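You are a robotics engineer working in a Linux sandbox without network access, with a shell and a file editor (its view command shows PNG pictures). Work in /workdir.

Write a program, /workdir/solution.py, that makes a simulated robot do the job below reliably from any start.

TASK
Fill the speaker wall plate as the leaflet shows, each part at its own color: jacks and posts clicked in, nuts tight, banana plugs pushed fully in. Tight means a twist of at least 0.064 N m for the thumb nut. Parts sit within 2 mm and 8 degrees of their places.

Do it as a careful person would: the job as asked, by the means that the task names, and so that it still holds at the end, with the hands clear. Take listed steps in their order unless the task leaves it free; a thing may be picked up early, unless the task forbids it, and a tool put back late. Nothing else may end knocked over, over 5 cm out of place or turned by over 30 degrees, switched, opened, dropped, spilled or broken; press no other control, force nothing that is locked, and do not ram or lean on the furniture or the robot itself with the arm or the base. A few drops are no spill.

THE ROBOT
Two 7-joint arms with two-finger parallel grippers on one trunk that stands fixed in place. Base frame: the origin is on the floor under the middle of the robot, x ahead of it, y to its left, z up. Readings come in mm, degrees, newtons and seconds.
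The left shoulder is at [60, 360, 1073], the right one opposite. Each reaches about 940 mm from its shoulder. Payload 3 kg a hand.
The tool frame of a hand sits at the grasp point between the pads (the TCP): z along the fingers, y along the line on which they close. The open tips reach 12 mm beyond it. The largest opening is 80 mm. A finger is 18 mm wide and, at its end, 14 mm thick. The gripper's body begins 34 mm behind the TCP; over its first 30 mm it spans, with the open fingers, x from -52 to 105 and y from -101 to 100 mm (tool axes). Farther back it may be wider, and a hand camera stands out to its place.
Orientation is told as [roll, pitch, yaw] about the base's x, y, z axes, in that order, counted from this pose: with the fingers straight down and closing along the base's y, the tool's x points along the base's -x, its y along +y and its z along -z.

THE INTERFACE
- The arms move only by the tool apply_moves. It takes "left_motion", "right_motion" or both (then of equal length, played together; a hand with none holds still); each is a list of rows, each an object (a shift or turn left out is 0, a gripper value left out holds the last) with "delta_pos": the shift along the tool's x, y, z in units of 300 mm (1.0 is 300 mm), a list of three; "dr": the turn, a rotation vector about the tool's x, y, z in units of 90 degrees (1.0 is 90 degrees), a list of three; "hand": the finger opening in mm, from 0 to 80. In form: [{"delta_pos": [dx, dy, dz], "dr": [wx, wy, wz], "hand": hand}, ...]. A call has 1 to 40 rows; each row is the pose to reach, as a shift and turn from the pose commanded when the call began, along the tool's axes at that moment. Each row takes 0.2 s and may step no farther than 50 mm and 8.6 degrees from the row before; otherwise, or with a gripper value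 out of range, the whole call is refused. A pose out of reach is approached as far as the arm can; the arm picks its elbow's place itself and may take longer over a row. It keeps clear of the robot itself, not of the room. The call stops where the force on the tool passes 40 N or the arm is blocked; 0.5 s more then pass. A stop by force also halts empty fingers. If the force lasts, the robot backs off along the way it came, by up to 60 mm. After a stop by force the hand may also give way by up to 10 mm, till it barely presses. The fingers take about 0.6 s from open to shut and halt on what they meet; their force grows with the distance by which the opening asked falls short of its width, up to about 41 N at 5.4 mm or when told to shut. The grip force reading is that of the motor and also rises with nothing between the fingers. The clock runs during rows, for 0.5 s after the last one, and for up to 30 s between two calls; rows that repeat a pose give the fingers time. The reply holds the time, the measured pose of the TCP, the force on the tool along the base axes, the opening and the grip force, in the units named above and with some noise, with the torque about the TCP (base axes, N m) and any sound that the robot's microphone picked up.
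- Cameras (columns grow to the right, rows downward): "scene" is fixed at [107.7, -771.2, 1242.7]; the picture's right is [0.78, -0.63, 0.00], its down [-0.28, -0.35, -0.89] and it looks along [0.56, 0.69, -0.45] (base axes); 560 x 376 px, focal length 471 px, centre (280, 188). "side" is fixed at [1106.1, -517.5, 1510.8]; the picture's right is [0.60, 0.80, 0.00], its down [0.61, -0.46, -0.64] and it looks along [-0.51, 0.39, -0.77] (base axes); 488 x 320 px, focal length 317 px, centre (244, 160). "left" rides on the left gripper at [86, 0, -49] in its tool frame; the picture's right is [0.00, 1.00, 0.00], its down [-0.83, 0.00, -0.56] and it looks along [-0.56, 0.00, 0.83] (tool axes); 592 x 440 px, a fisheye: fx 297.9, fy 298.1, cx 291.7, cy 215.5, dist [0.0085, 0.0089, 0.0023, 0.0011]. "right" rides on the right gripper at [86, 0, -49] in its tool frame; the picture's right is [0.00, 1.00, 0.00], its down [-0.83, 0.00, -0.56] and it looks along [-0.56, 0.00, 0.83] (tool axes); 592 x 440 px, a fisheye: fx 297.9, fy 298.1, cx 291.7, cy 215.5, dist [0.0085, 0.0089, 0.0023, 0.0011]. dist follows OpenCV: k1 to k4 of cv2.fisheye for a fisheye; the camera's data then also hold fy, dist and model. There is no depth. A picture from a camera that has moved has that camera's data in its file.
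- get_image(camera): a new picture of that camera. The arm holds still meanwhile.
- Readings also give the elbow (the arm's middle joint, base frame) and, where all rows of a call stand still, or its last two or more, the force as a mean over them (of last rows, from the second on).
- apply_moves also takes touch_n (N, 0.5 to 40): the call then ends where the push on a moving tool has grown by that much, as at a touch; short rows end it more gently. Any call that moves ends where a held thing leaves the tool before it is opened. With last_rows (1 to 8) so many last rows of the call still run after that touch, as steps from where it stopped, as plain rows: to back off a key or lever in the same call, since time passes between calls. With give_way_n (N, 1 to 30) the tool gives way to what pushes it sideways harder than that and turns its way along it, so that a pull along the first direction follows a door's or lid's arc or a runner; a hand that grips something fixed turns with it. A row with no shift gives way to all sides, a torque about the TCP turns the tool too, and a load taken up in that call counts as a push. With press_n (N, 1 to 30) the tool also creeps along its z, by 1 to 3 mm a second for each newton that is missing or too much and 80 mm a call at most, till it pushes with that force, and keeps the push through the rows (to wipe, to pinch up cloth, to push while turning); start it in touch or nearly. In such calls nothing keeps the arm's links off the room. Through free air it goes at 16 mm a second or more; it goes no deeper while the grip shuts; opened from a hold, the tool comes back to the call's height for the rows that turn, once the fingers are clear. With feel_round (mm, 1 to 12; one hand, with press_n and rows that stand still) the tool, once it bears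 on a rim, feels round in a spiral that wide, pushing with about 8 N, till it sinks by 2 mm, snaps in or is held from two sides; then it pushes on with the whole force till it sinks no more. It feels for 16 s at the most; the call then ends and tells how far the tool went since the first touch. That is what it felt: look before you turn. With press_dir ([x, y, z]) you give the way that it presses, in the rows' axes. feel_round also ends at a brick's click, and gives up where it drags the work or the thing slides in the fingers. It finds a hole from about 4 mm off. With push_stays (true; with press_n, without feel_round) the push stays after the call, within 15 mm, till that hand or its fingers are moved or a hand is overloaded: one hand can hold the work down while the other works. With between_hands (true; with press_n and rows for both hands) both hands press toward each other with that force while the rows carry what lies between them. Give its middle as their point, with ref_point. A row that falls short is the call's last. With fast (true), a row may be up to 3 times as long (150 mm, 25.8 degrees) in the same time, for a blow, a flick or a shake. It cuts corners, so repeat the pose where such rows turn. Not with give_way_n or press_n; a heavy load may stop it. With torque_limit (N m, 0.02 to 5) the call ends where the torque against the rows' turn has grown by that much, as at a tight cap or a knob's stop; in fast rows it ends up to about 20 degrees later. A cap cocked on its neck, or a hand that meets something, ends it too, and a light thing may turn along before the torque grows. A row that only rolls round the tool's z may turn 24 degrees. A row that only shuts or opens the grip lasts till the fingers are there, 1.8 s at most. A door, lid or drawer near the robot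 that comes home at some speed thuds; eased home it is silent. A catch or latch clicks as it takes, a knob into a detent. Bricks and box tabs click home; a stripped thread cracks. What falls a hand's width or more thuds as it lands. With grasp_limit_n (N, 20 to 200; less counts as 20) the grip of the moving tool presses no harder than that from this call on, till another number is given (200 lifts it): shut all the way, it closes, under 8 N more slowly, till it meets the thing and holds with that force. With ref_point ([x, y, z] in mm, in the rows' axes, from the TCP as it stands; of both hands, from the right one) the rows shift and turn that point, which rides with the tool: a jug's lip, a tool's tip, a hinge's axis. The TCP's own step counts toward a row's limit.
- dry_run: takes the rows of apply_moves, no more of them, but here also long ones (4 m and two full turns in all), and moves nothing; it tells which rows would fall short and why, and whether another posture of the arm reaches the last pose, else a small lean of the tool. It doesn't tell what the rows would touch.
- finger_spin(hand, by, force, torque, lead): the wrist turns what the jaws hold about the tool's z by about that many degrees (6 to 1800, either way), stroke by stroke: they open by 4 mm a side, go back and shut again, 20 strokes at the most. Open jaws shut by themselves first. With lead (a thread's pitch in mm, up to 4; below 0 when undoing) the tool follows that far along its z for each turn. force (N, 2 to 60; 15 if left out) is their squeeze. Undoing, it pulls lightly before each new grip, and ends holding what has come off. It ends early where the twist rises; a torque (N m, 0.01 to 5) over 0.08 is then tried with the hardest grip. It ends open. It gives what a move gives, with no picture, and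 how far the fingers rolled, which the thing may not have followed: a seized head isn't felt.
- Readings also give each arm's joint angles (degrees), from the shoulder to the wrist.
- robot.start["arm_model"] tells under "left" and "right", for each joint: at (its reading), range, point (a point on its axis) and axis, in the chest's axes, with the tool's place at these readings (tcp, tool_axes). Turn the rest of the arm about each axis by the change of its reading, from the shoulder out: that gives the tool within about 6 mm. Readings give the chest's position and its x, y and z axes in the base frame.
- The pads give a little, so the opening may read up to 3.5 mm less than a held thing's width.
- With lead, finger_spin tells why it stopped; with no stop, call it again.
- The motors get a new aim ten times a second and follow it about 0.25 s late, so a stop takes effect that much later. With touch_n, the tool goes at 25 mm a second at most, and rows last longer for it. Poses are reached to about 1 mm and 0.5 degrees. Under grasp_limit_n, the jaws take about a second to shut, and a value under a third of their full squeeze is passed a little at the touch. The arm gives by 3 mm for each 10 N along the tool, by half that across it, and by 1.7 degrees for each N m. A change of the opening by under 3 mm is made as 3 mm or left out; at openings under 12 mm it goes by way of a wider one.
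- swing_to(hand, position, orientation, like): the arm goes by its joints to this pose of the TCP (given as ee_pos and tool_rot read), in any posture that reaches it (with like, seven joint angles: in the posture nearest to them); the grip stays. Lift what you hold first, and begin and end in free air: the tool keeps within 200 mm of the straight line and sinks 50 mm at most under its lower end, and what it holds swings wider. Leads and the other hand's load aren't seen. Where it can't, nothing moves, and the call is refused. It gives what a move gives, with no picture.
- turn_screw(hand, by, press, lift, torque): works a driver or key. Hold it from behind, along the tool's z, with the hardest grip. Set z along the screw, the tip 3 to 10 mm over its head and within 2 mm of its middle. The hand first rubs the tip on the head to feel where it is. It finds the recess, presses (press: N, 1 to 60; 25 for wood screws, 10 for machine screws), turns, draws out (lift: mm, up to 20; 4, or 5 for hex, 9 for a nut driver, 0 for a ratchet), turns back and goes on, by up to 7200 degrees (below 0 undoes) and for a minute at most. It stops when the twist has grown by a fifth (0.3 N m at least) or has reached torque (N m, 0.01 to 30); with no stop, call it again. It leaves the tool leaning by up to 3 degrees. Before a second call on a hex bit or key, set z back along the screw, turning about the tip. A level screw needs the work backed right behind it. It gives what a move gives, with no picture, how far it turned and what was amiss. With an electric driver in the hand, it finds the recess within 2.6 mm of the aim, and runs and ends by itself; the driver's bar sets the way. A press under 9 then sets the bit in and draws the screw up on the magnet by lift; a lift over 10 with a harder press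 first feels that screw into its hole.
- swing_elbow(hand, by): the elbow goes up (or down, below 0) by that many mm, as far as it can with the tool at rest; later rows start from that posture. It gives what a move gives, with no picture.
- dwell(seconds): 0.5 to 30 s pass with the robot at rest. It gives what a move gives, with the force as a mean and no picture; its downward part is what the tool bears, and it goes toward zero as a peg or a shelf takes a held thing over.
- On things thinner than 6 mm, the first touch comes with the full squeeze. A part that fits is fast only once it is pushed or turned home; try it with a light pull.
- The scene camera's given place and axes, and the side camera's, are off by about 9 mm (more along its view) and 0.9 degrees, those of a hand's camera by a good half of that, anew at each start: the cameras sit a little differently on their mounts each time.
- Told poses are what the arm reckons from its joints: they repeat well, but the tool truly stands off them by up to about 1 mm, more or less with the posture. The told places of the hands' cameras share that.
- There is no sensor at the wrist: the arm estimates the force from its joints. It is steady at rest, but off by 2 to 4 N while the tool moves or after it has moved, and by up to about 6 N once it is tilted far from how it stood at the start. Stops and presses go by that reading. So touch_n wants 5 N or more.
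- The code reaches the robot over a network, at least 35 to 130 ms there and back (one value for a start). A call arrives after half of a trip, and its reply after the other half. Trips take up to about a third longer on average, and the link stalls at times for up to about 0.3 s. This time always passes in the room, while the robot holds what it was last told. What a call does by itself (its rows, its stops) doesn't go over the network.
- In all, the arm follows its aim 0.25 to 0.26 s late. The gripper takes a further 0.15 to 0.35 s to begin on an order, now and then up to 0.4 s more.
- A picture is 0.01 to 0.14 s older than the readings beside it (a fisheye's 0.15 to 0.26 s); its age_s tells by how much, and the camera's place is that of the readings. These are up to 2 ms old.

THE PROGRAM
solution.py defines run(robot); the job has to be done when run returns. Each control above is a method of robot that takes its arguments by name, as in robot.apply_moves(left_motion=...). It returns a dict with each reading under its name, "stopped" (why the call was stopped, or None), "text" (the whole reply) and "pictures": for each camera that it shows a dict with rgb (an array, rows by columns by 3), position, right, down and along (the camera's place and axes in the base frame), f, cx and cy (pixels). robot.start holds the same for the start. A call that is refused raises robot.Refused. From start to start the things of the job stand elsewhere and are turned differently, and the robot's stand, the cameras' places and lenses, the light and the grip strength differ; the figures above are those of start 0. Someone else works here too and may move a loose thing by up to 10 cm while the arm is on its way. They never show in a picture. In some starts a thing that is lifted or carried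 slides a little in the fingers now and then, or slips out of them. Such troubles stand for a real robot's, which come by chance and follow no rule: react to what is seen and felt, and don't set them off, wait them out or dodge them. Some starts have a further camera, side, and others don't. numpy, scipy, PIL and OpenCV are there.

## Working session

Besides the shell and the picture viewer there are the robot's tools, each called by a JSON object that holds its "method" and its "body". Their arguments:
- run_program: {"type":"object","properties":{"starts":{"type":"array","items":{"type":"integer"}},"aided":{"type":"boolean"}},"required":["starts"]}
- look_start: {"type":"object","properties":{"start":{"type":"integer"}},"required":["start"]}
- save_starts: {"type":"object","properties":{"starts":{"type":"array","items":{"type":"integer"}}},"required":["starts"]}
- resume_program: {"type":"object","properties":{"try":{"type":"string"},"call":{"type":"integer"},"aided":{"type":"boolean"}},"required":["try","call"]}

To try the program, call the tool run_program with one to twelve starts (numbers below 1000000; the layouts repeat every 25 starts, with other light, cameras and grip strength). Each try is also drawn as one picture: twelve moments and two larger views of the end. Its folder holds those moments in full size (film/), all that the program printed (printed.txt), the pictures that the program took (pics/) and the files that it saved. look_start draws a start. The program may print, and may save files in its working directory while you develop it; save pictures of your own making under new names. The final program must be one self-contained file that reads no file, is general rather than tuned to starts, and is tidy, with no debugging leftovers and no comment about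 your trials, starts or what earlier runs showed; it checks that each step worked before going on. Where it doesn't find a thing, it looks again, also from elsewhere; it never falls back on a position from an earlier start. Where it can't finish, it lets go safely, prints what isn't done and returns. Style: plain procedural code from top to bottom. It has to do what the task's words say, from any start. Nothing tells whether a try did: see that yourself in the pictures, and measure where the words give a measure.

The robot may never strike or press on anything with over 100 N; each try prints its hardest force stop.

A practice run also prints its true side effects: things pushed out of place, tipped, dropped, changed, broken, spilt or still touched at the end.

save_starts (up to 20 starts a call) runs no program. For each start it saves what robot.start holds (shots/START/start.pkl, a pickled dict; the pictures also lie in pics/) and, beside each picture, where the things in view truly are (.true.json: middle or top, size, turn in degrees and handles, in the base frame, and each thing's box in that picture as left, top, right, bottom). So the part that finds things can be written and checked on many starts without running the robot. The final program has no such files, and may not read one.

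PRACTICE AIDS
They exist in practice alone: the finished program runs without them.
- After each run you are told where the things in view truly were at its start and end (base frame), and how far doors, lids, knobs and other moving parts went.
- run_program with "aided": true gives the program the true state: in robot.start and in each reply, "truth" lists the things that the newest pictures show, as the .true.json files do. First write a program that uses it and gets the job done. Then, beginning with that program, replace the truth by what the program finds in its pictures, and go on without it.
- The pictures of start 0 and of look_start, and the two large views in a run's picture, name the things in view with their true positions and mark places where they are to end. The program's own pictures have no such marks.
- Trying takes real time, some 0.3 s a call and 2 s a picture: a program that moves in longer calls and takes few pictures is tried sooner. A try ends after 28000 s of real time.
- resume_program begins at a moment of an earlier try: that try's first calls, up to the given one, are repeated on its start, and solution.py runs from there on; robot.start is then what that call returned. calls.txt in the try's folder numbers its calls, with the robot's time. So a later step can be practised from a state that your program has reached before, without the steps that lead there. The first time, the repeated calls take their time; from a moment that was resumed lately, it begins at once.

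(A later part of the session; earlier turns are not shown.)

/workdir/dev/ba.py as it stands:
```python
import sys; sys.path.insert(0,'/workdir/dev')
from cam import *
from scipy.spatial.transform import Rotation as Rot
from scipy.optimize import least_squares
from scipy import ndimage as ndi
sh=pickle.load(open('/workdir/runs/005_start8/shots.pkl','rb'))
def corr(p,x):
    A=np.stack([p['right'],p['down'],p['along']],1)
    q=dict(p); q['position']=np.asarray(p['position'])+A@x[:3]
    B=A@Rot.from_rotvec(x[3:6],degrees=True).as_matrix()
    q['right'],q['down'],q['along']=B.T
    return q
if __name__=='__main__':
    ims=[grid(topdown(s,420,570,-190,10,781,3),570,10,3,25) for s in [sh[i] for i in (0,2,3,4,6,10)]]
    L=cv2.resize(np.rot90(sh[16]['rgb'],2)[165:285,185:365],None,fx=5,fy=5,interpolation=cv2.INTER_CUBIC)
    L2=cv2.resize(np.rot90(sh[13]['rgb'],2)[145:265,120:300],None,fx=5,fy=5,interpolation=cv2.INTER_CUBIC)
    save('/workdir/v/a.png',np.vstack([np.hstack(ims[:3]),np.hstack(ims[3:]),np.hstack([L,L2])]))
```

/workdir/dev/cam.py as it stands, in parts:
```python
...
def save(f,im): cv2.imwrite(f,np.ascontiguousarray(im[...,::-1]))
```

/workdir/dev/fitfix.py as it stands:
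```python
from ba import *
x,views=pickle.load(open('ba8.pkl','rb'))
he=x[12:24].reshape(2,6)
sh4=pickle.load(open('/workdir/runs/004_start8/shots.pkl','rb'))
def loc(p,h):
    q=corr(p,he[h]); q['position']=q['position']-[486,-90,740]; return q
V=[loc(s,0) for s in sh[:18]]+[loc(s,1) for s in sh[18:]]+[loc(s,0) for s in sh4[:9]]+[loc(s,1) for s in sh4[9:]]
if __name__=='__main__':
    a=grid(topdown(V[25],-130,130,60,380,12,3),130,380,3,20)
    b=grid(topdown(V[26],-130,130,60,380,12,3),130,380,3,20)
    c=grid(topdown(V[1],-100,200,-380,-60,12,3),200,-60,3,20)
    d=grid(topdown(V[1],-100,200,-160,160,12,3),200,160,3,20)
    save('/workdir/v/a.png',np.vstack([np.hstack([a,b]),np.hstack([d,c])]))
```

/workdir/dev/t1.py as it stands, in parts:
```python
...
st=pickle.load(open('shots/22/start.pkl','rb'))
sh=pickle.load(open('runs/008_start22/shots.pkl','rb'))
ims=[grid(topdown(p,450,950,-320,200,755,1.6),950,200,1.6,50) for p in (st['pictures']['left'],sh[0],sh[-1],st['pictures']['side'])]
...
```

```bash
cd /workdir; cat dev/ba2.py; cat dev/edgefit.py; cat dev/fitparts.py; cat shots/22/pics/*scene*.true.json | head -c 3000; ls shots/22/pics
```

```text
from ba import *
def model(g):
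    a,b,r1,r2,c,d,e,f=g
    P=[];N=[]
    t=np.arange(24)*np.pi/12; u=np.stack([np.cos(t),np.sin(t)],1)
    for sx in(-1,1):
        for sy in(-1,1):
            for r,s in((r1,-1),(r2,1)):
                P.append([sx*a,sy*b]+u*r);N.append(u*s)
    for x in(-c,0,c):
        for sy in(-1,1):
            for s in(-1,1):
                for k in np.linspace(-.7,.7,6): P.append([[x+k*e,sy*d+s*f]]);N.append([[0,s]])
                for k in (-.4,0,.4): P.append([[x+s*e,sy*d+k*f]]);N.append([[s,0]])
    P=np.vstack(P);N=np.vstack(N)
    return np.c_[P,np.zeros(len(P))],np.c_[N,np.zeros(len(P))]
def world(P,w,pt=True):
    return P@Rot.from_euler('z',w[3],degrees=True).as_matrix().T+(w[:3] if pt else 0)
def measure(p,P,N,rng):
    uv=project(p,P); t3=np.cross(N,[0,0,1]); tg=project(p,P+.1*t3)-uv; n=np.stack([tg[:,1],-tg[:,0]],1); n/=np.linalg.norm(n,axis=1)[:,None]
    n*=np.sign(((project(p,P+.1*N)-uv)*n).sum(1))[:,None]
    ts=np.arange(-rng,rng+.01,.25)
    g=p.setdefault('g',cv2.GaussianBlur(p['rgb'].min(2).astype(np.float32),(0,0),.7))
    q=uv[:,None]+ts[None,:,None]*n[:,None]
    prof=cv2.remap(g,(q[...,0]-.5).astype(np.float32),(q[...,1]-.5).astype(np.float32),cv2.INTER_CUBIC)
    d=ndi.gaussian_filter1d(prof,2,axis=1,order=1,mode='nearest')*4
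    k=d.argmax(1); ok=(k>0)&(k<len(ts)-1)&(d.max(1)>8); k=np.clip(k,1,len(ts)-2); i=np.arange(len(k))
    off=ts[k]+.25*.5*(d[i,k-1]-d[i,k+1])/(d[i,k-1]-2*d[i,k]+d[i,k+1]-1e-9)
    return uv+off[:,None]*n,n,ok
g0=np.array([25.5,56,13,15,35.5,17.3,7.5,3.1])
w0=np.array([487,-85,782,0.])
views=[(0,i) for i in range(12)]+[(1,i) for i in range(18,24)]
he=np.zeros((2,6)); pv=np.zeros((len(views),6))
# coarse: shift by template match
P,N=model(g0)
obs=[]
for k,(h,i) in enumerate(views):
    p=sh[i]; best=None
    gi=cv2.GaussianBlur(p['rgb'].min(2).astype(np.float32),(0,0),1.5)
    for dx in np.arange(-14,14.1,1):
        for dy in np.arange(-14,14.1,1):
            W=world(P,w0+[dx,dy,0,0])
            a=project(p,W+1.5*N).astype(np.float32);b=project(p,W-1*N).astype(np.float32)
            s=(cv2.remap(gi,a[None,:,0],a[None,:,1],1)-cv2.remap(gi,b[None,:,0],b[None,:,1],1)).mean()
            if best is None or s>best[0]:best=(s,dx,dy)
    x=np.zeros(6); w=w0+[best[1],best[2],0,0]
    for rng in(6,4,3,2,2):
        u,n,ok=measure(corr(p,x),world(P,w),N,rng)
        r=least_squares(lambda x:((project(corr(p,x),world(P,w))-u)*n).sum(1)[ok],x,loss='cauchy',f_scale=.7); x=r.x
    obs.append((u,n,ok)); print(i,ok.sum(),np.std(r.fun).round(2),end='; ')
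def res(x,free):
    g=x[:8];w=x[8:12];he=x[12:24].reshape(2,6);pv=x[24:].reshape(-1,6) if free else np.zeros((len(views),6))
    W=world(model(g)[0],w);o=[]
    for k,(h,i) in enumerate(views):
        u,n,ok=obs[k]
        o.append(((project(corr(corr(sh[i],he[h]),pv[k]),W)-u)*n).sum(1)[ok])
    if free:o.append((pv/[.3,.3,.3,.07,.07,.07]).ravel()*.5)
    return np.concatenate(o)
x=np.r_[g0,w0,np.zeros(12)]
r=least_squares(res,x,args=(0,),loss='soft_l1',f_scale=.5)
np.set_printoptions(precision=2,suppress=True,linewidth=150)
print('\nrigid',r.x[:8],r.x[8:12],r.x[12:24],np.std(r.fun))
r=least_squares(res,np.r_[r.x,pv.ravel()],args=(1,),loss='soft_l1',f_scale=.5)
print('free',r.x[:8],r.x[8:12],r.x[12:24],np.std(r.fun));print(r.x[24:].reshape(-1,6))
pickle.dump((r.x,views),open('/workdir/dev/ba8.pkl','wb'))
from fitfix import *
np.set_printoptions(precision=2,suppress=True,linewidth=170)
# primitives: ('box',c,h) ('cyl',c(x,y),z0,z1,r) ('ring',c,z,r) ('rect',c,z,hx,hy)
def edges(shape,eye,n=8):
    P=[];T=[]
    k=np.linspace(-.85,.85,n)
    for s in shape:
        if s[0]=='box':
            c,h=np.array(s[1],float),np.array(s[2],float)
            for a in range(3):
                b,d=(a+1)%3,(a+2)%3
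                for i in(-1,1):
                    for j in(-1,1):
                        q=np.zeros((n,3));q[:,a]=k*h[a];q[:,b]=i*h[b];q[:,d]=j*h[d]
                        P.append(q+c);T.append(np.tile(np.eye(3)[a],(n,1)))
        elif s[0]=='rect':
            _,c,z,hx,hy=s
            for i in(-1,1):
                P.append(np.c_[c[0]+k*hx,np.full(n,c[1]+i*hy),np.full(n,z)]);T.append(np.tile([1,0,0],(n,1)))
                P.append(np.c_[np.full(n,c[0]+i*hx),c[1]+k*hy,np.full(n,z)]);T.append(np.tile([0,1,0],(n,1)))
        else:
            c=s[1]; r=s[-1]; t=np.arange(3*n)*2*np.pi/(3*n)
            for z in s[2:-1]:
                P.append(np.c_[c[0]+r*np.cos(t),c[1]+r*np.sin(t),np.full(3*n,z)]);T.append(np.c_[-np.sin(t),np.cos(t),0*t])
            if s[0]=='cyl':
                e=eye[:2]-c; a=np.arctan2(e[1],e[0]); b=np.arccos(min(1,r/np.hypot(*e)))
                for i in(-1,1):
                    P.append(np.c_[np.full(n,c[0]+r*np.cos(a+i*b)),np.full(n,c[1]+r*np.sin(a+i*b)),(s[2]+s[3])/2+k*(s[3]-s[2])/2]);T.append(np.tile([0,0,1],(n,1)))
    return np.vstack(P),np.vstack(T).astype(float)
def blocked(P,eye,shape,eps=.15):
    d=eye-P; out=np.zeros(len(P),bool); d=np.where(abs(d)<1e-9,1e-9,d)
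    for s in shape:
        if s[0]=='box':
            c,h=np.array(s[1]),np.array(s[2])-eps
            a=(c-h-P)/d;b=(c+h-P)/d
            lo=np.minimum(a,b).max(1);hi=np.maximum(a,b).min(1)
        elif s[0]=='cyl':
            a=(s[2]+eps-P[:,2])/d[:,2];b=(s[3]-eps-P[:,2])/d[:,2]
            q=P[:,:2]-s[1];A=(d[:,:2]**2).sum(1);B=(q*d[:,:2]).sum(1);C=(q*q).sum(1)-(s[4]-eps)**2
            D=B*B-A*C;rt=np.sqrt(np.maximum(D,0))
            lo=np.maximum(np.minimum(a,b),(-B-rt)/A);hi=np.where(D>0,np.minimum(np.maximum(a,b),(-B+rt)/A),-1)
        else: continue
        out|=(hi>np.maximum(lo,0))&(lo<1)
    return out
def meas(p,W,T,rng):
    uv=project(p,W); tg=project(p,W+.1*T)-uv; n=np.stack([tg[:,1],-tg[:,0]],1); n/=np.linalg.norm(n,axis=1)[:,None]+1e-9
    ts=np.arange(-rng-1,rng+1.01,.25)
    if 'c' not in p:p['c']=cv2.GaussianBlur(np.sqrt(p['rgb'].astype(np.float32)*255+500),(0,0),.6)
    q=uv[:,None]+ts[None,:,None]*n[:,None]
    prof=cv2.remap(p['c'],(q[...,0]-.5).astype(np.float32),(q[...,1]-.5).astype(np.float32),cv2.INTER_CUBIC)
    d=np.linalg.norm(ndi.gaussian_filter1d(prof,2,axis=1,order=1,mode='nearest')*4,axis=2)
    k=(d*np.exp(-.5*(ts/rng)**2)).argmax(1); i=np.arange(len(k)); k=np.clip(k,1,len(ts)-2)
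    for _ in range(3): k=np.clip(k+(d[i,k+1]>d[i,k])*1-(d[i,k-1]>d[i,k])*1,1,len(ts)-2)
    ok=(k>1)&(k<len(ts)-2)&(d[i,k]>5)&(uv[:,0]>5)&(uv[:,0]<587)&(uv[:,1]>5)&(uv[:,1]<295)
    off=ts[k]+.25*np.clip(.5*(d[i,k-1]-d[i,k+1])/(d[i,k-1]-2*d[i,k]+d[i,k+1]-1e-9),-1,1)
    return uv+off[:,None]*n,n,ok
def fit(f,x,vs,occ=[],rngs=(6,5,4,3,2,2),n=8,show=None,prior=.05,zoom=4):
    x=np.array(x,float); x0=x.copy()
    for rng in rngs:
        sh,p,R=f(x); ob=[]
        for v in vs:
            e=(v['position']-p)@R; P,T=edges(sh,e,n); W=P@R.T+p
            vis=~blocked(P,e,sh)&~blocked(W,v['position'],occ)
            u,nn,ok=meas(v,W,T@R.T,rng); ob.append((u,nn,ok&vis,vis))
        def res(x):
            sh,p,R=f(x);o=[(x-x0)*prior]
            for v,(u,nn,ok,_) in zip(vs,ob):
                P,_=edges(sh,(v['position']-p)@R,n); o.append(((project(v,P@R.T+p)-u)*nn).sum(1)[ok])
            return np.concatenate(o)
        r=least_squares(res,x,loss='cauchy',f_scale=rng/4); x=r.x
    ims=[]
    sh,p,R=f(x)
    for v,o in zip(vs,ob):
        P,_=edges(sh,(v['position']-p)@R,n); uv=project(v,P@R.T+p)[o[3]]
        c=(uv.min(0)+uv.max(0))/2; s=min(6,300/(np.ptp(uv,axis=0).max()+10))
        M=np.array([[s,0,150-s*(c[0]-.5)],[0,s,150-s*(c[1]-.5)]])
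        im=cv2.warpAffine((255*(v['rgb']/255.)**.75).astype(np.uint8),M,(300,300),flags=cv2.INTER_CUBIC)
        for q in uv: cv2.circle(im,tuple(np.round((q-c)*s+150).astype(int)),1,(255,255,0),-1)
        ims.append(im[::-1,::-1])
    return x,ims
def sheet(rows,f='/workdir/v/a.png',w=6):
    ims=[i for r in rows for i in r]
    while len(ims)%w: ims.append(np.zeros_like(ims[0]))
    save(f,np.vstack([np.hstack(ims[i:i+w]) for i in range(0,len(ims),w)]))
I=np.eye(3);O=np.zeros(3)
if __name__=='__main__':
    rows=[]
    def rack(n,holes):
        def f(x):
            cx,cy,hx,hy,h,pitch=x[:6]
            s=[('box',(cx,cy,h/2),(hx,hy,h/2))]
            for k in range(n):
                c=(cx,cy+(k-(n-1)/2)*pitch)
                s.append(('ring',c,h,x[6]) if holes=='r' else ('rect',c,h,x[6],x[7]))
            return s,O,I
        return f
    vs=[V[i] for i in(24,25,26,27,41,43)]
    for nm,f,x in (('bush',rack(4,'r'),[-86,250,16,94,10,46,7.5]),('post',rack(4,'r'),[-11,250,16,94,22,46,4.4]),('jack',rack(3,'s'),[60,230,18,72,15,46,9,8])):
        x,im=fit(f,x,vs,rngs=(8,6,5,4,3,2,2),n=12);print(nm,x);rows.append(im[:3])
    vs=[V[i] for i in(1,8,11,38,39,40)]
    x,im=fit(lambda x:([('box',(x[0],x[1],x[4]/2),(x[2],x[3],x[4]/2))],O,I),[24,-250,16,94,22],vs,rngs=(8,6,5,4,3,2,2),n=12);print('plug',x);rows.append(im[3:])
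    def cradle(x):
        s=[('box',(0,0,x[2]/2),(x[0],x[1],x[2]/2)),('box',(0,0,44.5-x[9]/2),(x[7],x[8],x[9]/2))]
        for i in(-1,1): s.append(('box',(0,i*(x[4]+x[5])/2,(x[2]+x[6])/2),(x[3],(x[5]-x[4])/2,(x[6]-x[2])/2)))
        for i in(-1,0,1): s.append(('rect',(33*i,0),44.5,x[10],x[11]))
        for i in(-1,1):
            for j in(-1,1): s.append(('ring',(24*i,52*j),44.5,x[12]))
        return s,O,I
    x,im=fit(cradle,[65,113,10,65,68,97,40,57,81,4,8.4,7.6,7.3],[V[i] for i in(1,6,8,10,11,38,0,2,3,4,5,9)],rngs=(8,6,5,4,3,2,2),n=12);print('cradle',x);rows.append(im[:6])
    sheet(rows)
from edgefit import *
FIX=[('box',(-86.5,250,4.5),(16,95,4.5)),('box',(-11.5,250,10),(16,95,10)),('box',(62.3,230,6),(18,74,6)),('box',(24,-250,10),(16,95,10)),('box',(0,0,5),(62,115,5)),('box',(0,0,19),(62,98,19)),('box',(0,0,41),(53,81,3.5))]
def E(*a): return Rot.from_euler('xyz',a,degrees=True).as_matrix()
rows=[]
def near(p,k=6):
    o=[]
    for i,v in enumerate(V):
        uv=project(v,np.array(p,float)); d=np.linalg.norm(v['position']-p)
        if 30<uv[0]<560 and 20<uv[1]<285 and not blocked(np.array([p],float),v['position'],FIX)[0]:o.append((d,i))
    return [V[i] for d,i in sorted(o)[:k]]
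def lying(yaw,pitch,roll): return E(0,0,yaw)@E(0,90-pitch,0)@E(0,0,roll)
def post(x):
    return [('cyl',(0,0),-x[6],0,x[7]),('cyl',(0,0),0,x[8],x[9]),('cyl',(0,0),x[8],x[10],x[11])],x[:3],lying(x[3],x[4],0)
for p,yaw in(([-72,139,8.5],19),([14,219,8.5],74),([15,317,8.5],86),([-45,350,8.5],190)):
    x,im=fit(post,p+[yaw,0,0,21,3.2,8,8.5,24,4],near(p),FIX);print('post',x);rows.append(im[:3])
def bush(x): return [('cyl',(0,0),0,x[3],x[4]),('cyl',(0,0),x[3],x[5],x[6]),('ring',(0,0),x[5],x[7])],np.array([x[0],x[1],0]),I
for p in([133,133,7],[197,277,7]):
    x,im=fit(bush,p+[7,6.5,14,10.5,3.7],near(p),FIX);print('bush',x);rows.append(im[:3])
def nut(x): return [('cyl',(0,0),0,x[3],x[4]),('ring',(0,0),x[3],x[5])],np.array([x[0],x[1],0]),I
for p in([-35,-281,8],[-44,-352,8]):
    x,im=fit(nut,p+[17,8.5,3.5],near(p),FIX);print('nut',x);rows.append(im[:3])
def plug(x): return [('cyl',(0,0),20,x[3],x[4]),('cyl',(0,0),x[3],x[5],x[6])],np.array([x[0],x[1],0]),I
for p in([24,-227,40],[24,-273,40]):
    x,im=fit(plug,p+[25,5,52,6.2],near(p),FIX);print('plug',x);rows.append(im[:3])
def jack(x):
    s=[('box',(0,0,-x[6]/2),(x[7],x[8],x[6]/2)),('box',(0,0,x[9]/2),(x[10],x[11],x[9]/2)),('cyl',(0,0),x[9],x[12],x[13])]
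    return s,x[:3],lying(x[3],x[4],x[5])
for p,yaw in(([97,211,10],0),([135,291,10],65)):
    x,im=fit(jack,p+[yaw,7,0,20,8,8,8,10,10,14,3],near(p),FIX,rngs=(12,10,8,8,6,5,4,3,2,2));print('jack',x);rows.append(im[:6])
def jack2(x):
    s=[('box',(0,0,x[3]/2),(x[4],x[5],x[3]/2)),('box',(0,0,(x[3]+x[6])/2),(x[7],x[8],(x[6]-x[3])/2))]
    return s,np.array([x[0],x[1],0]),E(0,0,x[2])
p=[79,108,20]
x,im=fit(jack2,p[:2]+[-18,20,8,7.2,28,10.5,9.5],near(p),FIX,rngs=(12,10,8,8,6,5,4,3,2,2));print('jack',x);rows.append(im[:6])
sheet(rows)
{"time_s": 0.0, "things": [{"name": "insulating bushing", "centre": [567.0, -68.0, 747.0], "size": [21.0, 21.0, 14.0], "yaw": -163.0, "tilt": 0, "foot_top_z": [740.0, 754.0], "box": [249, 202, 259, 211]}, {"name": "banana plug", "centre": [710.0, -463.0, 767.0], "size": [13.0, 13.0, 51.0], "yaw": -90.0, "tilt": 0, "foot_top_z": [741.0, 792.0], "box": [440, 253, 450, 274]}, {"name": "insulating bushing", "centre": [564.0, 4.0, 747.0], "size": [21.0, 21.0, 14.0], "yaw": 175.0, "tilt": 0, "foot_top_z": [740.0, 754.0], "box": [233, 191, 243, 200]}, {"name": "banana plug", "centre": [710.0, -371.0, 767.0], "size": [13.0, 13.0, 51.0], "yaw": -90.0, "tilt": 0, "foot_top_z": [741.0, 792.0], "box": [400, 230, 409, 248]}, {"name": "insulating bushing", "centre": [508.0, 40.0, 747.0], "size": [21.0, 21.0, 14.0], "yaw": 159.0, "tilt": 0, "foot_top_z": [740.0, 754.0], "box": [204, 190, 214, 199]}, {"name": "banana plug", "centre": [710.0, -509.0, 767.0], "size": [13.0, 13.0, 51.0], "yaw": -90.0, "tilt": 0, "foot_top_z": [741.0, 792.0], "box": [463, 267, 474, 288]}, {"name": "insulating bushing", "centre": [816.0, 40.0, 747.0], "size": [21.0, 21.0, 14.0], "yaw": -178.0, "tilt": 0, "foot_top_z": [740.0, 754.0], "box": [315, 167, 324, 174]}, {"name": "banana plug",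 "centre": [710.0, -417.0, 767.0], "size": [13.0, 13.0, 51.0], "yaw": -90.0, "tilt": 0, "foot_top_z": [741.0, 792.0], "box": [419, 241, 429, 260]}, {"name": "binding post", "centre": [675.0, 37.0, 762.0], "size": [17.0, 17.0, 45.0], "yaw": -90.0, "tilt": 0, "foot_top_z": [740.0, 785.0], "box": [269, 167, 277, 177]}, {"name": "thumb nut", "centre": [512.0, -320.0, 748.0], "size": [17.0, 17.0, 17.0], "yaw": 2.0, "tilt": 0, "foot_top_z": [740.0, 757.0], "box": [289, 262, 300, 277]}, {"name": "binding post", "centre": [675.0, 129.0, 762.0], "size": [17.0, 17.0, 45.0], "yaw": -90.0, "tilt": 0, "foot_top_z": [740.0, 785.0], "box": [252, 156, 259, 166]}, {"name": "thumb nut", "centre": [594.0, -532.0, 748.0], "size": [17.0, 17.0, 17.0], "yaw": -78.0, "tilt": 0, "foot_top_z": [740.0, 757.0], "box": [416, 316, 431, 334]}, {"name": "binding post", "centre": [715.0, -21.0, 749.0], "size": [17.0, 17.0, 45.0], "yaw": -123.0, "tilt": 90, "foot_top_z": [740.0, 757.0], "box": [296, 180, 303, 189]}, {"name": "thumb nut", "centre": [516.0, -240.0, 748.0], "size": [17.0, 17.0, 17.0], "yaw": -178.0, "tilt": 0, "foot_top_z": [740.0, 757.0], "box": [268, 242, 278, 254]}, {"name": "binding post", "centre": [675.0, 83.0, 762.0], "size": [17.0, 17.0, 45.0], "yaw": -90.0, "tilt": 0, "foot_top_z": [740.0, 785.0], "box": [260, 161, 268, 171]}, {"name": "thumb nut", "centre": [558.0, -376.0, 748.0], "size": [17.0, 17.0, 17.0], "yaw": 110.0, "tilt": 0, "foot_top_z": [740.0, 757.0], "box": [331, 271, 343, 286]}]}000_left.json
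000_left.png
000_left.true.json
000_right.json
000_right.png
000_right.true.json
000_scene.json
000_scene.png
000_scene.true.json
000_side.json
000_side.png
000_side.true.json
```

View /workdir/start0/pics/000_scene.png

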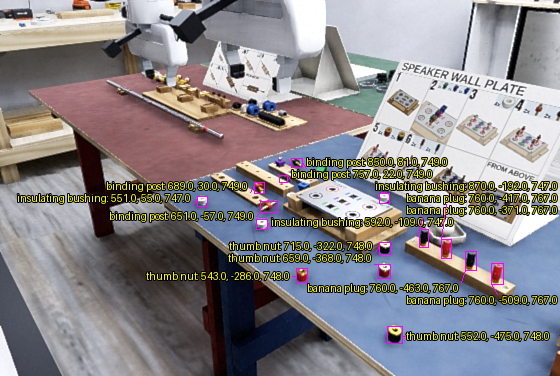

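```bash
cd /workdir; cat > dev/sv.py <<'E'
import sys; sys.path.insert(0,'/workdir/dev')
from cam import *
d=sys.argv[1]; idx=[int(i) for i in sys.argv[2].split(',')]
w=int(sys.argv[3]) if len(sys.argv)>3 else 3
sc=float(sys.argv[4]) if len(sys.argv)>4 else 1
sh=pickle.load(open(d+'/shots.pkl','rb'))
ims=[]
for i in idx:
    im=sh[i]['rgb']
    if 'dist' in sh[i]: im=np.ascontiguousarray(np.rot90(im,2))
    else: im=cv2.resize(im,(592,440))
    im=cv2.resize(im,None,fx=sc,fy=sc,interpolation=cv2.INTER_CUBIC)
    cv2.putText(im,str(i),(5,20),0,.7,(255,255,0),2)
    ims.append(im)
while len(ims)%w: ims.append(ims[0]*0)
save('/workdir/v/a.png',np.vstack([np.hstack(ims[i:i+w]) for i in range(0,len(ims),w)]))
E
python3 dev/sv.py runs/020_start8 0,3,4,5,10,11 3
```

```text
(no output)
```

View /workdir/v/a.png

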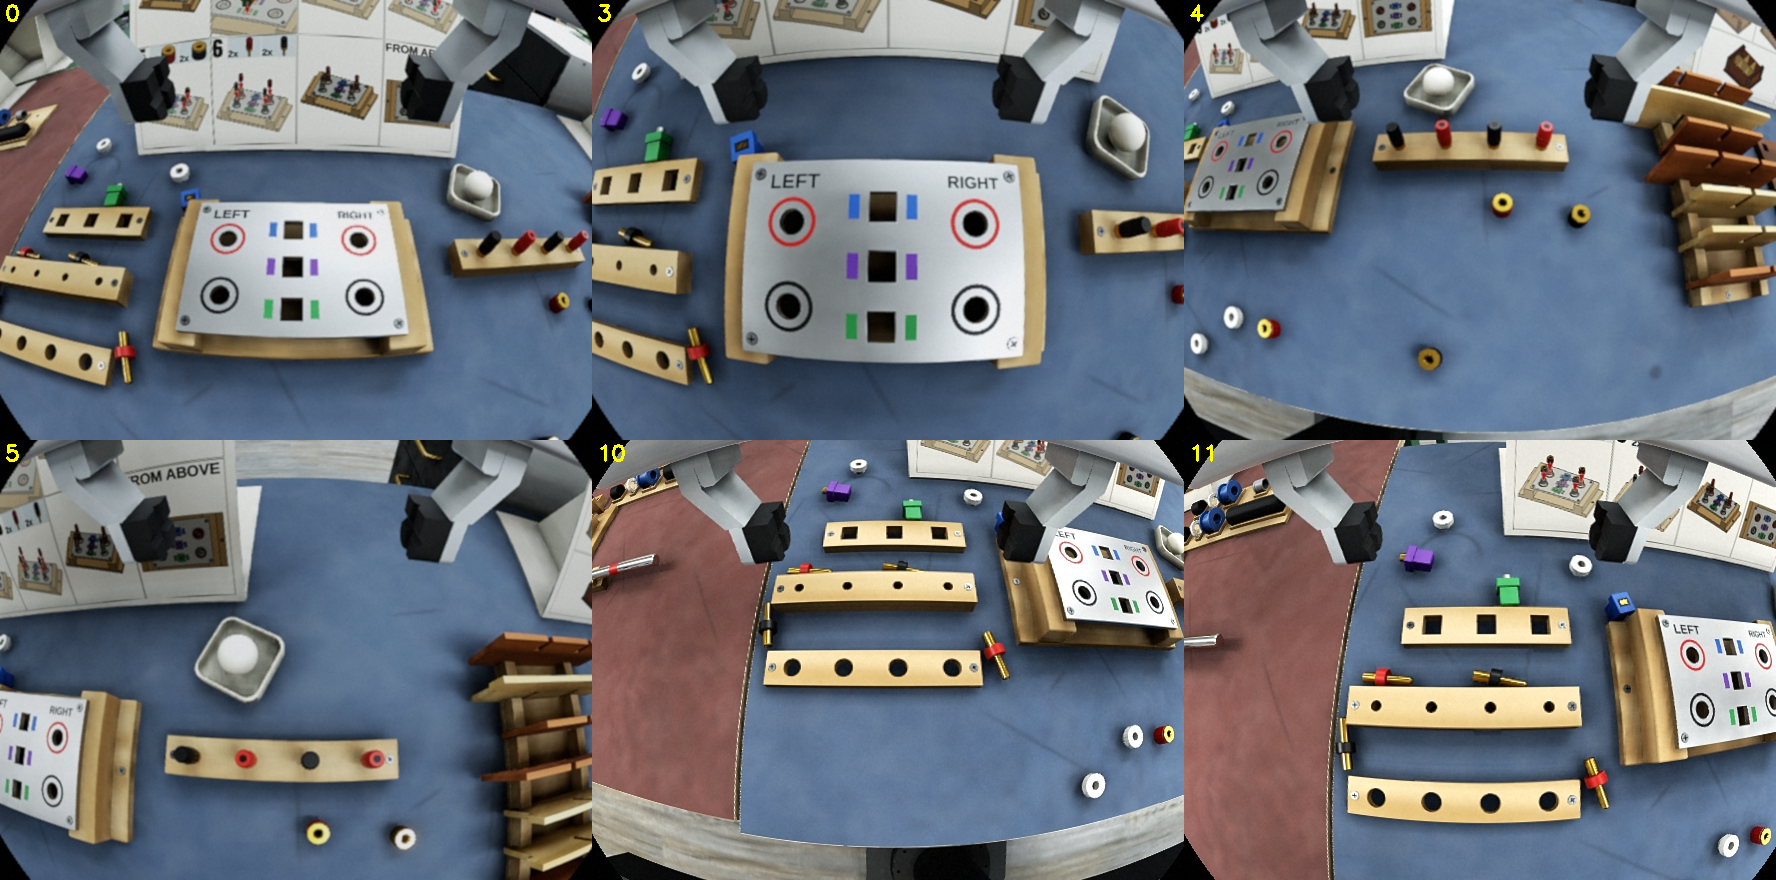

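```bash
cd /workdir; grep -n "finger_spin" dev/e*.py; cat dev/e6.py dev/e7.py | head -120; cat runs/010_start22/calls.txt | cut -c1-150 | sed -n 28,60p
```

```text
dev/e11.py:7:        call('finger_spin',R,by=240,force=10,torque=.08,lead=1.0); truth(R,H)
dev/e4.py:29:    call('finger_spin',R,by=1080,force=15,torque=.08,lead=1.0); shot(R)
dev/e4.py:30:    call('finger_spin',R,by=1080,force=15,torque=.08,lead=1.0)
dev/e5.py:17:    call('finger_spin',R,by=720,force=15,torque=.08,lead=1.0); shot(R)
dev/e5.py:18:    if 'twist' not in S.r['text']: call('finger_spin',R,by=720,force=15,torque=.08,lead=1.0)
dev/e6.py:17:    call('finger_spin',R,by=360,force=15,torque=.08,lead=1.0); truth(R,H)
dev/e6.py:20:        call('finger_spin',R,by=360,force=15,torque=.08,lead=1.0); truth(R,H)
dev/e7.py:23:        call('finger_spin',R,by=360,force=15,torque=.08,lead=1.0); truth(R,H)
def run(robot):
    S.robot=robot; S.r=robot.apply_moves(right_motion=[{}]); S.shots=[]; S.n=0; S.t0=time.time(); S.f=open('log.txt','w')
    S.cmd={h:pose(h) for h in('left','right')}
    L,R='left','right'; D=rot([0,0,0])
    H=np.array([686+24,-190-52.5,784.5])
    truth(R,H)
    go(R,S.cmd[R][0]+[0,0,-15],step=1.5,touch_n=30,tag='push'); truth(R,H)
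    go(R,[711,-241.5,815],D); 
    for k in range(4): rel(R,[0,0,1.5],hold=2,tag='pull')
    truth(R,H)
    go(R,[711,-241.5,815]); go(R,S.cmd[R][0]+[0,0,-10],step=1.5,touch_n=20,tag='push');
    grip(R,26); go(R,H+[0,0,70],D,hold=1); S.cmd[R]=pose(R)[0],D; truth(R,H)
    N=np.array([512,-320,740.])
    go(R,N+[0,0,110],D,hand=30); go(R,N+[0,0,15],step=20,hold=1); grip(R,0,grasp_limit_n=20); rel(R,[0,0,90]); go(R,H+[0,0,65],hold=1)
    go(R,H+[0,0,50]); go(R,H+[0,0,28],step=2,touch_n=6,tag='touch'); truth(R,H)
    rel(R,[0,0,0],hold=2,press_n=8,feel_round=3,tag='feel'); truth(R,H)
    call('finger_spin',R,by=360,force=15,torque=.08,lead=1.0); truth(R,H)
    z=min(pose(R)[0][2],824.); go(R,[H[0],H[1],z],D)
    for k in range(5):
        call('finger_spin',R,by=360,force=15,torque=.08,lead=1.0); truth(R,H)
        if 'twist' in S.r['text']: break
    print(S.r['text'],file=S.f)
    go(R,H+[0,0,90],D,hold=1,hand=26); truth(R,H)
    G=np.array([710,-371,740.])
    go(R,G+[0,0,110],D,hand=26); go(R,G+[0,0,50],step=20,hold=1); grip(R,0,grasp_limit_n=200); rel(R,[0,0,30],step=10); rel(R,[0,0,70]); go(R,H+[0,0,95],hold=1); truth(R,H)
    go(R,H+[0,0,50],step=2,touch_n=6,tag='touch'); truth(R,H)
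    go(R,H+[0,0,40],step=2,touch_n=15,tag='touch'); truth(R,H)
    go(R,H+[0,0,40],step=2,touch_n=15,tag='touch'); truth(R,H)
    grip(R,26); rel(R,[0,0,40]); truth(R,H)
def run(robot):
    S.robot=robot; S.r=robot.apply_moves(right_motion=[{}]); S.shots=[]; S.n=0; S.t0=time.time(); S.f=open('log.txt','w')
    S.cmd={h:pose(h) for h in('left','right')}
    L,R='left','right'; D=rot([0,0,0])
    H=np.array([686+24,-190-52.5,784.5])
    P=np.array([675,83,740.])
    go(R,P+[0,0,100],D,hand=20); go(R,P+[0,0,45],step=20,hold=1); grip(R,0,grasp_limit_n=200); rel(R,[0,0,30],step=15); rel(R,[0,0,40]); go(R,H+[0,0,65],hold=1); truth(R,H)
    go(R,H+[0,0,55],hold=1); go(R,H+[0,0,20],step=2,touch_n=6,tag='touch'); truth(R,H)
    if pose(R)[0][2]>822:
        rel(R,[0,0,0],hold=2,press_n=8,feel_round=3,tag='feel'); S.cmd[R]=pose(R)[0],D; truth(R,H)
    for f in (10,15,25):
        go(R,np.r_[S.cmd[R][0][:2],800],D,step=2,touch_n=f,tag='touch'); truth(R,H)
        if 'click' in S.r['text']: break
    p=pose(R)[0]
    go(R,p+[0,0,2],D,hold=2,tag='pull'); truth(R,H); go(R,p,D,hold=1)
    grip(R,26); go(R,H+[0,0,70],D,hold=1); truth(R,H)
    N=np.array([516,-240,740.])
    go(R,N+[0,0,110],D,hand=30); go(R,N+[0,0,15],step=20,hold=1); grip(R,0,grasp_limit_n=20); rel(R,[0,0,90]); go(R,H+[0,0,65],hold=1)
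    go(R,H+[0,0,50]); go(R,H+[0,0,28],step=2,touch_n=6,tag='touch'); truth(R,H)
    if pose(R)[0][2]>824:
        rel(R,[0,0,0],hold=2,press_n=6,feel_round=2,tag='feel'); truth(R,H)
    for k in range(5):
        call('finger_spin',R,by=360,force=15,torque=.08,lead=1.0); truth(R,H)
        if 'twist' in S.r['text']: break
    go(R,H+[0,0,90],D,hold=1,hand=26); truth(R,H)
    G=np.array([710,-417,740.])
    go(R,G+[0,0,110],D,hand=26); go(R,G+[0,0,50],step=20,hold=1); grip(R,0,grasp_limit_n=200); rel(R,[0,0,30],step=10); rel(R,[0,0,70]); go(R,H+[0,0,95],hold=1)
    go(R,H+[0,0,50],step=2,touch_n=6,tag='touch'); truth(R,H)
    go(R,H+[0,0,40],step=2,touch_n=15,tag='touch'); truth(R,H)
    go(R,H+[0,0,40],step=2,touch_n=25,tag='touch'); truth(R,H)
    grip(R,26); rel(R,[0,0,40]); truth(R,H)
28 50.1 s get_image
29 51.3 s apply_moves
30 51.3 s get_image
31 52.3 s apply_moves
32 53.4 s apply_moves
33 54.4 s apply_moves
34 54.4 s get_image
35 56.0 s apply_moves
36 57.7 s apply_moves
37 59.3 s apply_moves
38 60.2 s apply_moves
39 62.0 s apply_moves
40 62.7 s apply_moves
41 64.2 s apply_moves
42 64.2 s get_image
43 68.3 s apply_moves
44 68.4 s get_image
45 84.6 s finger_spin
46 84.6 s get_image
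47 97.3 s finger_spin
48 97.3 s get_image
49 113.2 s finger_spin
50 113.2 s get_image
51 128.5 s finger_spin
52 128.5 s get_image
53 156.5 s finger_spin
54 156.5 s get_image
55 158.3 s apply_moves
56 158.3 s get_image
57 159.7 s apply_moves
58 161.1 s apply_moves
59 162.2 s apply_moves
60 163.3 s apply_moves
```

```bash
cd /workdir; grep -h -A1 "finger_spin" runs/0*/log.txt | cut -c1-420 | head -40; cat runs/019_start22/log.txt | cut -c1-200 | grep -v "^     " | grep -v bushing | head -70
```

```text
63 finger_spin r [ 510.5 -141.8  815.2]  F [-0.5, -0.6, 0.6] Tz 0.02 o 28.4 0.0 t 141.1 rt 218 ['fingers rolled: 1010.0', 'strokes: 7']
65 finger_spin r [ 510.  -142.6  815.5]  F [-1.3, 0.5, 0.4] Tz 0.09 o 28.4 0.0 t 201.1 rt 308 ['fingers rolled: 900.0', 'strokes: 6']
66 go r [ 509.9 -142.7  845. ] err [-0.1 -0.1 -0.5] [ 0.1 -0.   0. ] F [0.1, -0.4, -0.2] Tz 0.08 o 28.4 0.0 t 202.2 rt 310 
--
34 finger_spin r [ 709.8 -243.   832.9]  F [0.6, 0.8, -0.3] Tz -0.05 o 27.7 0.1 t 120.1 rt 267 ['fingers rolled: 720.0', 'strokes: 6']
36 finger_spin r [ 708.9 -242.8  833.3]  F [0.7, 0.0, 0.5] Tz -0.04 o 27.7 0.1 t 169.8 rt 366 ['fingers rolled: 720.0', 'strokes: 6']
37 go r [ 709.  -242.9  863. ] err [ 0.1 -0.1 -0.3] [0. 0. 0.] F [2.1, 0.7, -1.5] Tz 0.09 o 27.7 0.0 t 170.7 rt 367 
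--
25 finger_spin r [ 709.  -243.   819.4]  F [0.1, 0.0, 0.5] Tz 0.06 o 28.1 0.0 t 122.1 rt 179 ['fingers rolled: 360.0', 'strokes: 4']
   T {'name': 'insulating bushing', 'centre': [709.0, -243.0, 786.0], 'yaw': -150.0, 'tilt': 0, 'foot_top_z': [778.0, 793.0]}
--
28 finger_spin r [ 709.9 -242.5  819.9]  F [0.3, 0.5, -1.0] Tz -0.01 o 28.1 0.0 t 151.8 rt 239 ['fingers rolled: 360.0', 'strokes: 4']
   T {'name': 'insulating bushing', 'centre': [710.0, -242.0, 786.0], 'yaw': -174.0, 'tilt': 0, 'foot_top_z': [778.0, 793.0]}
--
30 finger_spin r [ 710.1 -241.7  819.5]  F [0.2, 1.3, -0.3] Tz 0.2 o 28.1 0.1 t 180.1 rt 287 ['fingers rolled: 360.0', 'strokes: 4']
   T {'name': 'insulating bushing', 'centre': [710.0, -242.0, 786.0], 'yaw': 136.0, 'tilt': 0, 'foot_top_z': [778.0, 793.0]}
--
32 finger_spin r [ 709.  -241.   819.7]  F [0.9, 0.1, -0.1] Tz -0.01 o 28.1 0.0 t 208.6 rt 348 ['fingers rolled: 360.0', 'strokes: 4']
   T {'name': 'insulating bushing', 'centre': [710.0, -242.0, 786.0], 'yaw': 78.0, 'tilt': 0, 'foot_top_z': [778.0, 793.0]}
--
34 finger_spin r [ 709.6 -242.   820.6]  F [0.9, 0.7, -0.9] Tz -0.06 o 28.1 0.0 t 237.2 rt 412 ['fingers rolled: 360.0', 'strokes: 4']
   T {'name': 'insulating bushing', 'centre': [709.0, -242.0, 786.0], 'yaw': 30.0, 'tilt': 0, 'foot_top_z': [778.0, 793.0]}
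--
36 finger_spin r [ 708.8 -242.3  820.7]  F [0.1, -0.1, -0.1] Tz 0.04 o 28.1 0.2 t 265.1 rt 474 ['fingers rolled: 360.0', 'strokes: 4']
   T {'name': 'insulating bushing', 'centre': [709.0, -243.0, 786.0], 'yaw': -1.0, 'tilt': 0, 'foot_top_z': [778.0, 793.0]}
--
33 finger_spin r [ 710.3 -242.2  819.8]  F [0.4, 0.3, 0.4] Tz -0.01 o 17.2 19.4 t 84.6 rt 132 ['heard: pop', 'fingers rolled: 252.0', 'strokes: 3', 'stopped: it has come off its thread and is still held']
   T {'name': 'insulating bushing', 'centre': [710.0, -242.0, 786.0], 'yaw': -148.0, 'tilt': 0, 'foot_top_z': [778.0, 793.0]}
--
35 finger_spin r [ 710.1 -243.2  819.9]  F [-0.7, -0.1, 0.0] Tz -0.02 o 17.2 18.8 t 97.3 rt 162 ['fingers rolled: 40.0', 'strokes: 2', 'stopped: it has come off its thread and is still held']
   T {'name': 'insulating bushing', 'centre': [710.0, -243.0, 786.0], 'yaw': -151.0, 'tilt': 0, 'foot_top_z': [778.0, 793.0]}
--
37 finger_spin r [ 710.  -243.1  820.4]  F [-0.3, 1.6, -0.8] Tz 0.02 o 17.2 19.2 t 113.2 rt 206 ['fingers rolled: 234.0', 'strokes: 3', 'stopped: it has come off its thread and is still held']
   T {'name': 'insulating bushing', 'centre': [710.0, -243.0, 786.0], 'yaw': -153.0, 'tilt': 0, 'foot_top_z': [778.0, 793.0]}
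--
39 finger_spin r [ 710.1 -243.2  820.2]  F [-0.1, 0.9, 0.1] Tz 0.01 o 17.2 19.0 t 128.5 rt 245 ['fingers rolled: 159.0', 'strokes: 3', 'stopped: it has come off its thread and is still held']
   T {'name': 'insulating bushing', 'centre': [710.0, -243.0, 786.0], 'yaw': -159.0, 'tilt': 0, 'foot_top_z': [778.0, 793.0]}
--
41 finger_spin r [ 709.8 -243.8  821.2]  F [-0.2, 0.3, -0.7] Tz 0.01 o 28.1 0.0 t 156.5 rt 306 ['fingers rolled: 360.0', 'strokes: 4']
   T {'name': 'insulating bushing', 'centre': [710.0, -242.0, 786.0], 'yaw': 126.0, 'tilt': 0, 'foot_top_z': [778.0, 793.0]}
1 grip r [ 708.5 -242.3  820.3] err [0.1 0.  0.1] [0. 0. 0.] F [1.0, 0.8, -0.9] Tz -0.02 o 25.2 0.0 t 70.6 rt 2 
2 go r [ 710.3 -242.7  829.6] err [ 0.2 -0.4 -0.4] [-0.1  0.2 -0.1] F [0.8, 1.1, -0.6] Tz -0.02 o 25.2 0.1 t 71.3 rt 3 
3 swing_to r [ 710.5 -242.7  830.1]  F [0.7, 0.4, -1.0] Tz -0.04 o 25.2 0.1 t 73.5 rt 5 
4 grip r [ 710.1 -242.5  830.1] err [-0.4  0.2  0. ] [ 0.   0.1 -0. ] F [-0.2, 0.1, -0.5] Tz -0.02 o 17.0 18.8 t 74.8 rt 7 
5 swing_to r [ 710.  -242.4  829.8]  F [-0.1, 0.1, -1.4] Tz -0.13 o 17.0 18.8 t 78.4 rt 14 
6 grip r [ 710.  -242.5  829.8] err [ 0.  -0.1  0. ] [ 0.1 -0.1  0.1] F [0.1, -0.3, -1.3] Tz -0.13 o 25.0 0.0 t 79.5 rt 16 
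   T {'name': 'thumb nut', 'centre': [710.0, -242.0, 813.0], 'yaw': 61.0, 'tilt': 0, 'foot_top_z': [805.0, 822.0]}
   T {'name': 'binding post', 'centre': [710.0, -242.0, 794.0], 'yaw': -90.0, 'tilt': 0, 'foot_top_z': [771.0, 816.0]}
8 swing_to r [ 710.2 -241.9  829.6]  F [-0.2, -0.3, 0.2] Tz 0.04 o 25.0 0.0 t 83.1 rt 21 
9 grip r [ 710.3 -241.9  829.7] err [0.1 0.  0.1] [0. 0. 0.] F [-0.6, -0.3, 0.7] Tz 0.06 o 17.0 19.4 t 84.5 rt 23 
10 swing_to r [ 710.3 -242.5  829.5]  F [-0.1, -0.7, -0.5] Tz 0.06 o 17.0 19.4 t 88.0 rt 29 
11 grip r [ 710.3 -242.5  829.5] err [0. 0. 0.] [-0.   0.   0.1] F [0.2, -0.3, -0.3] Tz 0.07 o 25.0 0.0 t 89.2 rt 31 
   T {'name': 'thumb nut', 'centre': [710.0, -242.0, 813.0], 'yaw': -59.0, 'tilt': 0, 'foot_top_z': [805.0, 822.0]}
   T {'name': 'binding post', 'centre': [710.0, -242.0, 794.0], 'yaw': -90.0, 'tilt': 0, 'foot_top_z': [771.0, 816.0]}
13 swing_to r [ 710.2 -242.4  829.3]  F [0.6, -0.8, -0.5] Tz 0.03 o 25.0 0.1 t 92.8 rt 36 
14 grip r [ 710.1 -242.1  829.4] err [-0.1  0.3  0.1] [0. 0. 0.] F [0.9, -0.4, -0.5] Tz 0.03 o 17.0 18.2 t 94.1 rt 39 
15 swing_to r [ 710.  -242.1  829. ]  F [-0.2, 0.8, 0.0] Tz 0.09 o 17.0 18.9 t 97.7 rt 47 
16 grip r [ 710.  -242.1  829. ] err [0. 0. 0.] [0. 0. 0.] F [-0.3, 0.7, -0.2] Tz 0.08 o 25.0 0.0 t 99.1 rt 48 
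   T {'name': 'thumb nut', 'centre': [710.0, -242.0, 813.0], 'yaw': -179.0, 'tilt': 0, 'foot_top_z': [804.0, 821.0]}
   T {'name': 'binding post', 'centre': [710.0, -242.0, 794.0], 'yaw': -90.0, 'tilt': 0, 'foot_top_z': [771.0, 816.0]}
18 swing_to r [ 710.2 -242.4  829.2]  F [0.3, -0.1, -0.5] Tz 0.01 o 25.0 0.0 t 102.7 rt 54 
19 grip r [ 710.1 -242.2  829.3] err [-0.1  0.2  0.1] [0. 0. 0.] F [0.3, 0.2, -0.4] Tz 0.02 o 17.0 19.3 t 104.2 rt 57 
20 swing_to r [ 709.8 -242.3  828.8]  F [2.1, 0.8, 0.9] Tz -0.01 o 17.0 18.6 t 107.8 rt 66 
21 grip r [ 709.8 -242.3  828.8] err [0. 0. 0.] [0. 0. 0.] F [1.7, 0.7, 0.5] Tz -0.01 o 25.0 0.0 t 109.3 rt 68 
   T {'name': 'thumb nut', 'centre': [710.0, -242.0, 812.0], 'yaw': 61.0, 'tilt': 0, 'foot_top_z': [804.0, 821.0]}
   T {'name': 'binding post', 'centre': [710.0, -242.0, 794.0], 'yaw': -90.0, 'tilt': 0, 'foot_top_z': [771.0, 816.0]}
23 swing_to r [ 710.1 -242.2  828.6]  F [-0.1, -0.5, -0.9] Tz -0.05 o 25.0 0.0 t 112.9 rt 74 
24 grip r [ 710.1 -242.2  828.7] err [0.  0.  0.1] [-0.1 -0.1 -0. ] F [-0.3, -0.4, -0.7] Tz -0.04 o 17.0 18.4 t 114.3 rt 76 
25 swing_to r [ 710.1 -242.6  828.3]  F [0.6, 0.7, -0.9] Tz -0.02 o 17.0 18.3 t 117.8 rt 86 
26 grip r [ 710.1 -242.6  828.4] err [0.  0.  0.1] [0. 0. 0.] F [0.5, 1.0, -0.9] Tz -0.03 o 25.0 0.0 t 119.3 rt 87 
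   T {'name': 'thumb nut', 'centre': [710.0, -242.0, 812.0], 'yaw': -59.0, 'tilt': 0, 'foot_top_z': [804.0, 821.0]}
   T {'name': 'binding post', 'centre': [710.0, -242.0, 794.0], 'yaw': -90.0, 'tilt': 0, 'foot_top_z': [771.0, 816.0]}
28 swing_to r [ 709.6 -242.3  827.9]  F [0.8, 0.1, 0.3] Tz 0.07 o 25.0 0.0 t 122.9 rt 92 
29 grip r [ 709.8 -242.4  828.1] err [ 0.2 -0.1  0.2] [0.1 0.1 0. ] F [0.6, 0.0, -0.1] Tz 0.1 o 17.0 18.8 t 124.4 rt 94 
30 swing_to r [ 710.8 -242.2  827.7]  F [-1.1, 1.2, 1.2] Tz -0.03 o 17.0 18.7 t 128.0 rt 104 ['heard: pop']
31 grip r [ 710.8 -242.3  827.7] err [ 0.  -0.1  0. ] [0.2 0.4 0. ] F [-0.3, 1.0, 0.4] Tz 0.0 o 25.0 0.0 t 129.1 rt 106 ['heard: snap']
   T {'name': 'thumb nut', 'centre': [711.0, -242.0, 812.0], 'yaw': -179.0, 'tilt': 0, 'foot_top_z': [803.0, 820.0]}
   T {'name': 'binding post', 'centre': [711.0, -242.0, 793.0], 'yaw': 165.0, 'tilt': 0, 'foot_top_z': [771.0, 816.0]}
33 swing_to r [ 710.8 -242.1  827.7]  F [0.3, 0.6, -0.4] Tz -0.04 o 25.0 0.0 t 132.7 rt 110 
34 grip r [ 710.7 -242.   827.7] err [-0.1  0.1  0. ] [ 0.  -0.1 -0. ] F [2.0, 3.0, -0.4] Tz -0.04 o 17.0 19.4 t 134.3 rt 113 
35 swing_to r [ 709.9 -242.   827.6]  F [0.6, 0.3, -0.5] Tz -0.06 o 17.0 19.5 t 137.8 rt 123 ['heard: pop']
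36 grip r [ 709.9 -241.9  827.6] err [0.  0.1 0. ] [0. 0. 0.] F [0.8, 0.2, -0.6] Tz -0.06 o 25.0 0.1 t 139.0 rt 125 ['heard: snap']
   T {'name': 'thumb nut', 'centre': [710.0, -242.0, 812.0], 'yaw': 61.0, 'tilt': 0, 'foot_top_z': [803.0, 820.0]}
   T {'name': 'binding post', 'centre': [710.0, -242.0, 793.0], 'yaw': 150.0, 'tilt': 0, 'foot_top_z': [771.0, 816.0]}
38 swing_to r [ 709.9 -241.9  827.7]  F [0.8, 0.0, -1.6] Tz 0.0 o 25.0 0.0 t 142.6 rt 129 
39 grip r [ 709.9 -242.1  827.7] err [ 0.  -0.2  0. ] [ 0.1 -0.   0. ] F [0.7, 0.1, -1.5] Tz 0.0 o 17.0 18.9 t 144.1 rt 132 
40 swing_to r [ 709.9 -241.7  827.4]  F [0.9, 0.1, -1.0] Tz 0.01 o 17.0 18.4 t 147.7 rt 143 
41 grip r [ 709.9 -241.7  827.4] err [0. 0. 0.] [-0.  -0.   0.1] F [0.7, -0.2, -1.0] Tz -0.01 o 25.0 0.2 t 149.1 rt 145 
   T {'name': 'thumb nut', 'centre': [710.0, -242.0, 811.0], 'yaw': -59.0, 'tilt': 0, 'foot_top_z': [803.0, 820.0]}
   T {'name': 'binding post', 'centre': [710.0, -242.0, 793.0], 'yaw': 150.0, 'tilt': 0, 'foot_top_z': [771.0, 816.0]}
43 swing_to r [ 710.4 -242.6  827.8]  F [1.0, 0.8, 0.0] Tz -0.05 o 25.0 0.0 t 152.7 rt 150 
44 grip r [ 709.9 -242.1  827.9] err [-0.5  0.5  0.1] [0. 0. 0.] F [0.4, 1.0, -0.2] Tz -0.06 o 17.0 19.0 t 154.1 rt 154 
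45 swing_to r [ 710.  -242.6  827.9]  F [0.4, -0.1, 0.0] Tz 0.06 o 17.0 19.0 t 157.6 rt 164 ['heard: pop']
46 grip r [ 710.1 -242.7  827.9] err [ 0.1 -0.1  0. ] [ 0.1 -0.   0. ] F [0.1, -0.1, -0.1] Tz 0.07 o 25.0 0.1 t 158.8 rt 166 ['heard: snap']
   T {'name': 'thumb nut', 'centre': [710.0, -243.0, 811.0], 'yaw': -179.0, 'tilt': 0, 'foot_top_z': [803.0, 820.0]}
   T {'name': 'binding post', 'centre': [710.0, -243.0, 793.0], 'yaw': 34.0, 'tilt': 0, 'foot_top_z': [771.0, 816.0]}
48 swing_to r [ 710.5 -242.2  827.7]  F [0.5, -0.5, 0.1] Tz -0.01 o 25.0 0.0 t 162.4 rt 171 
```

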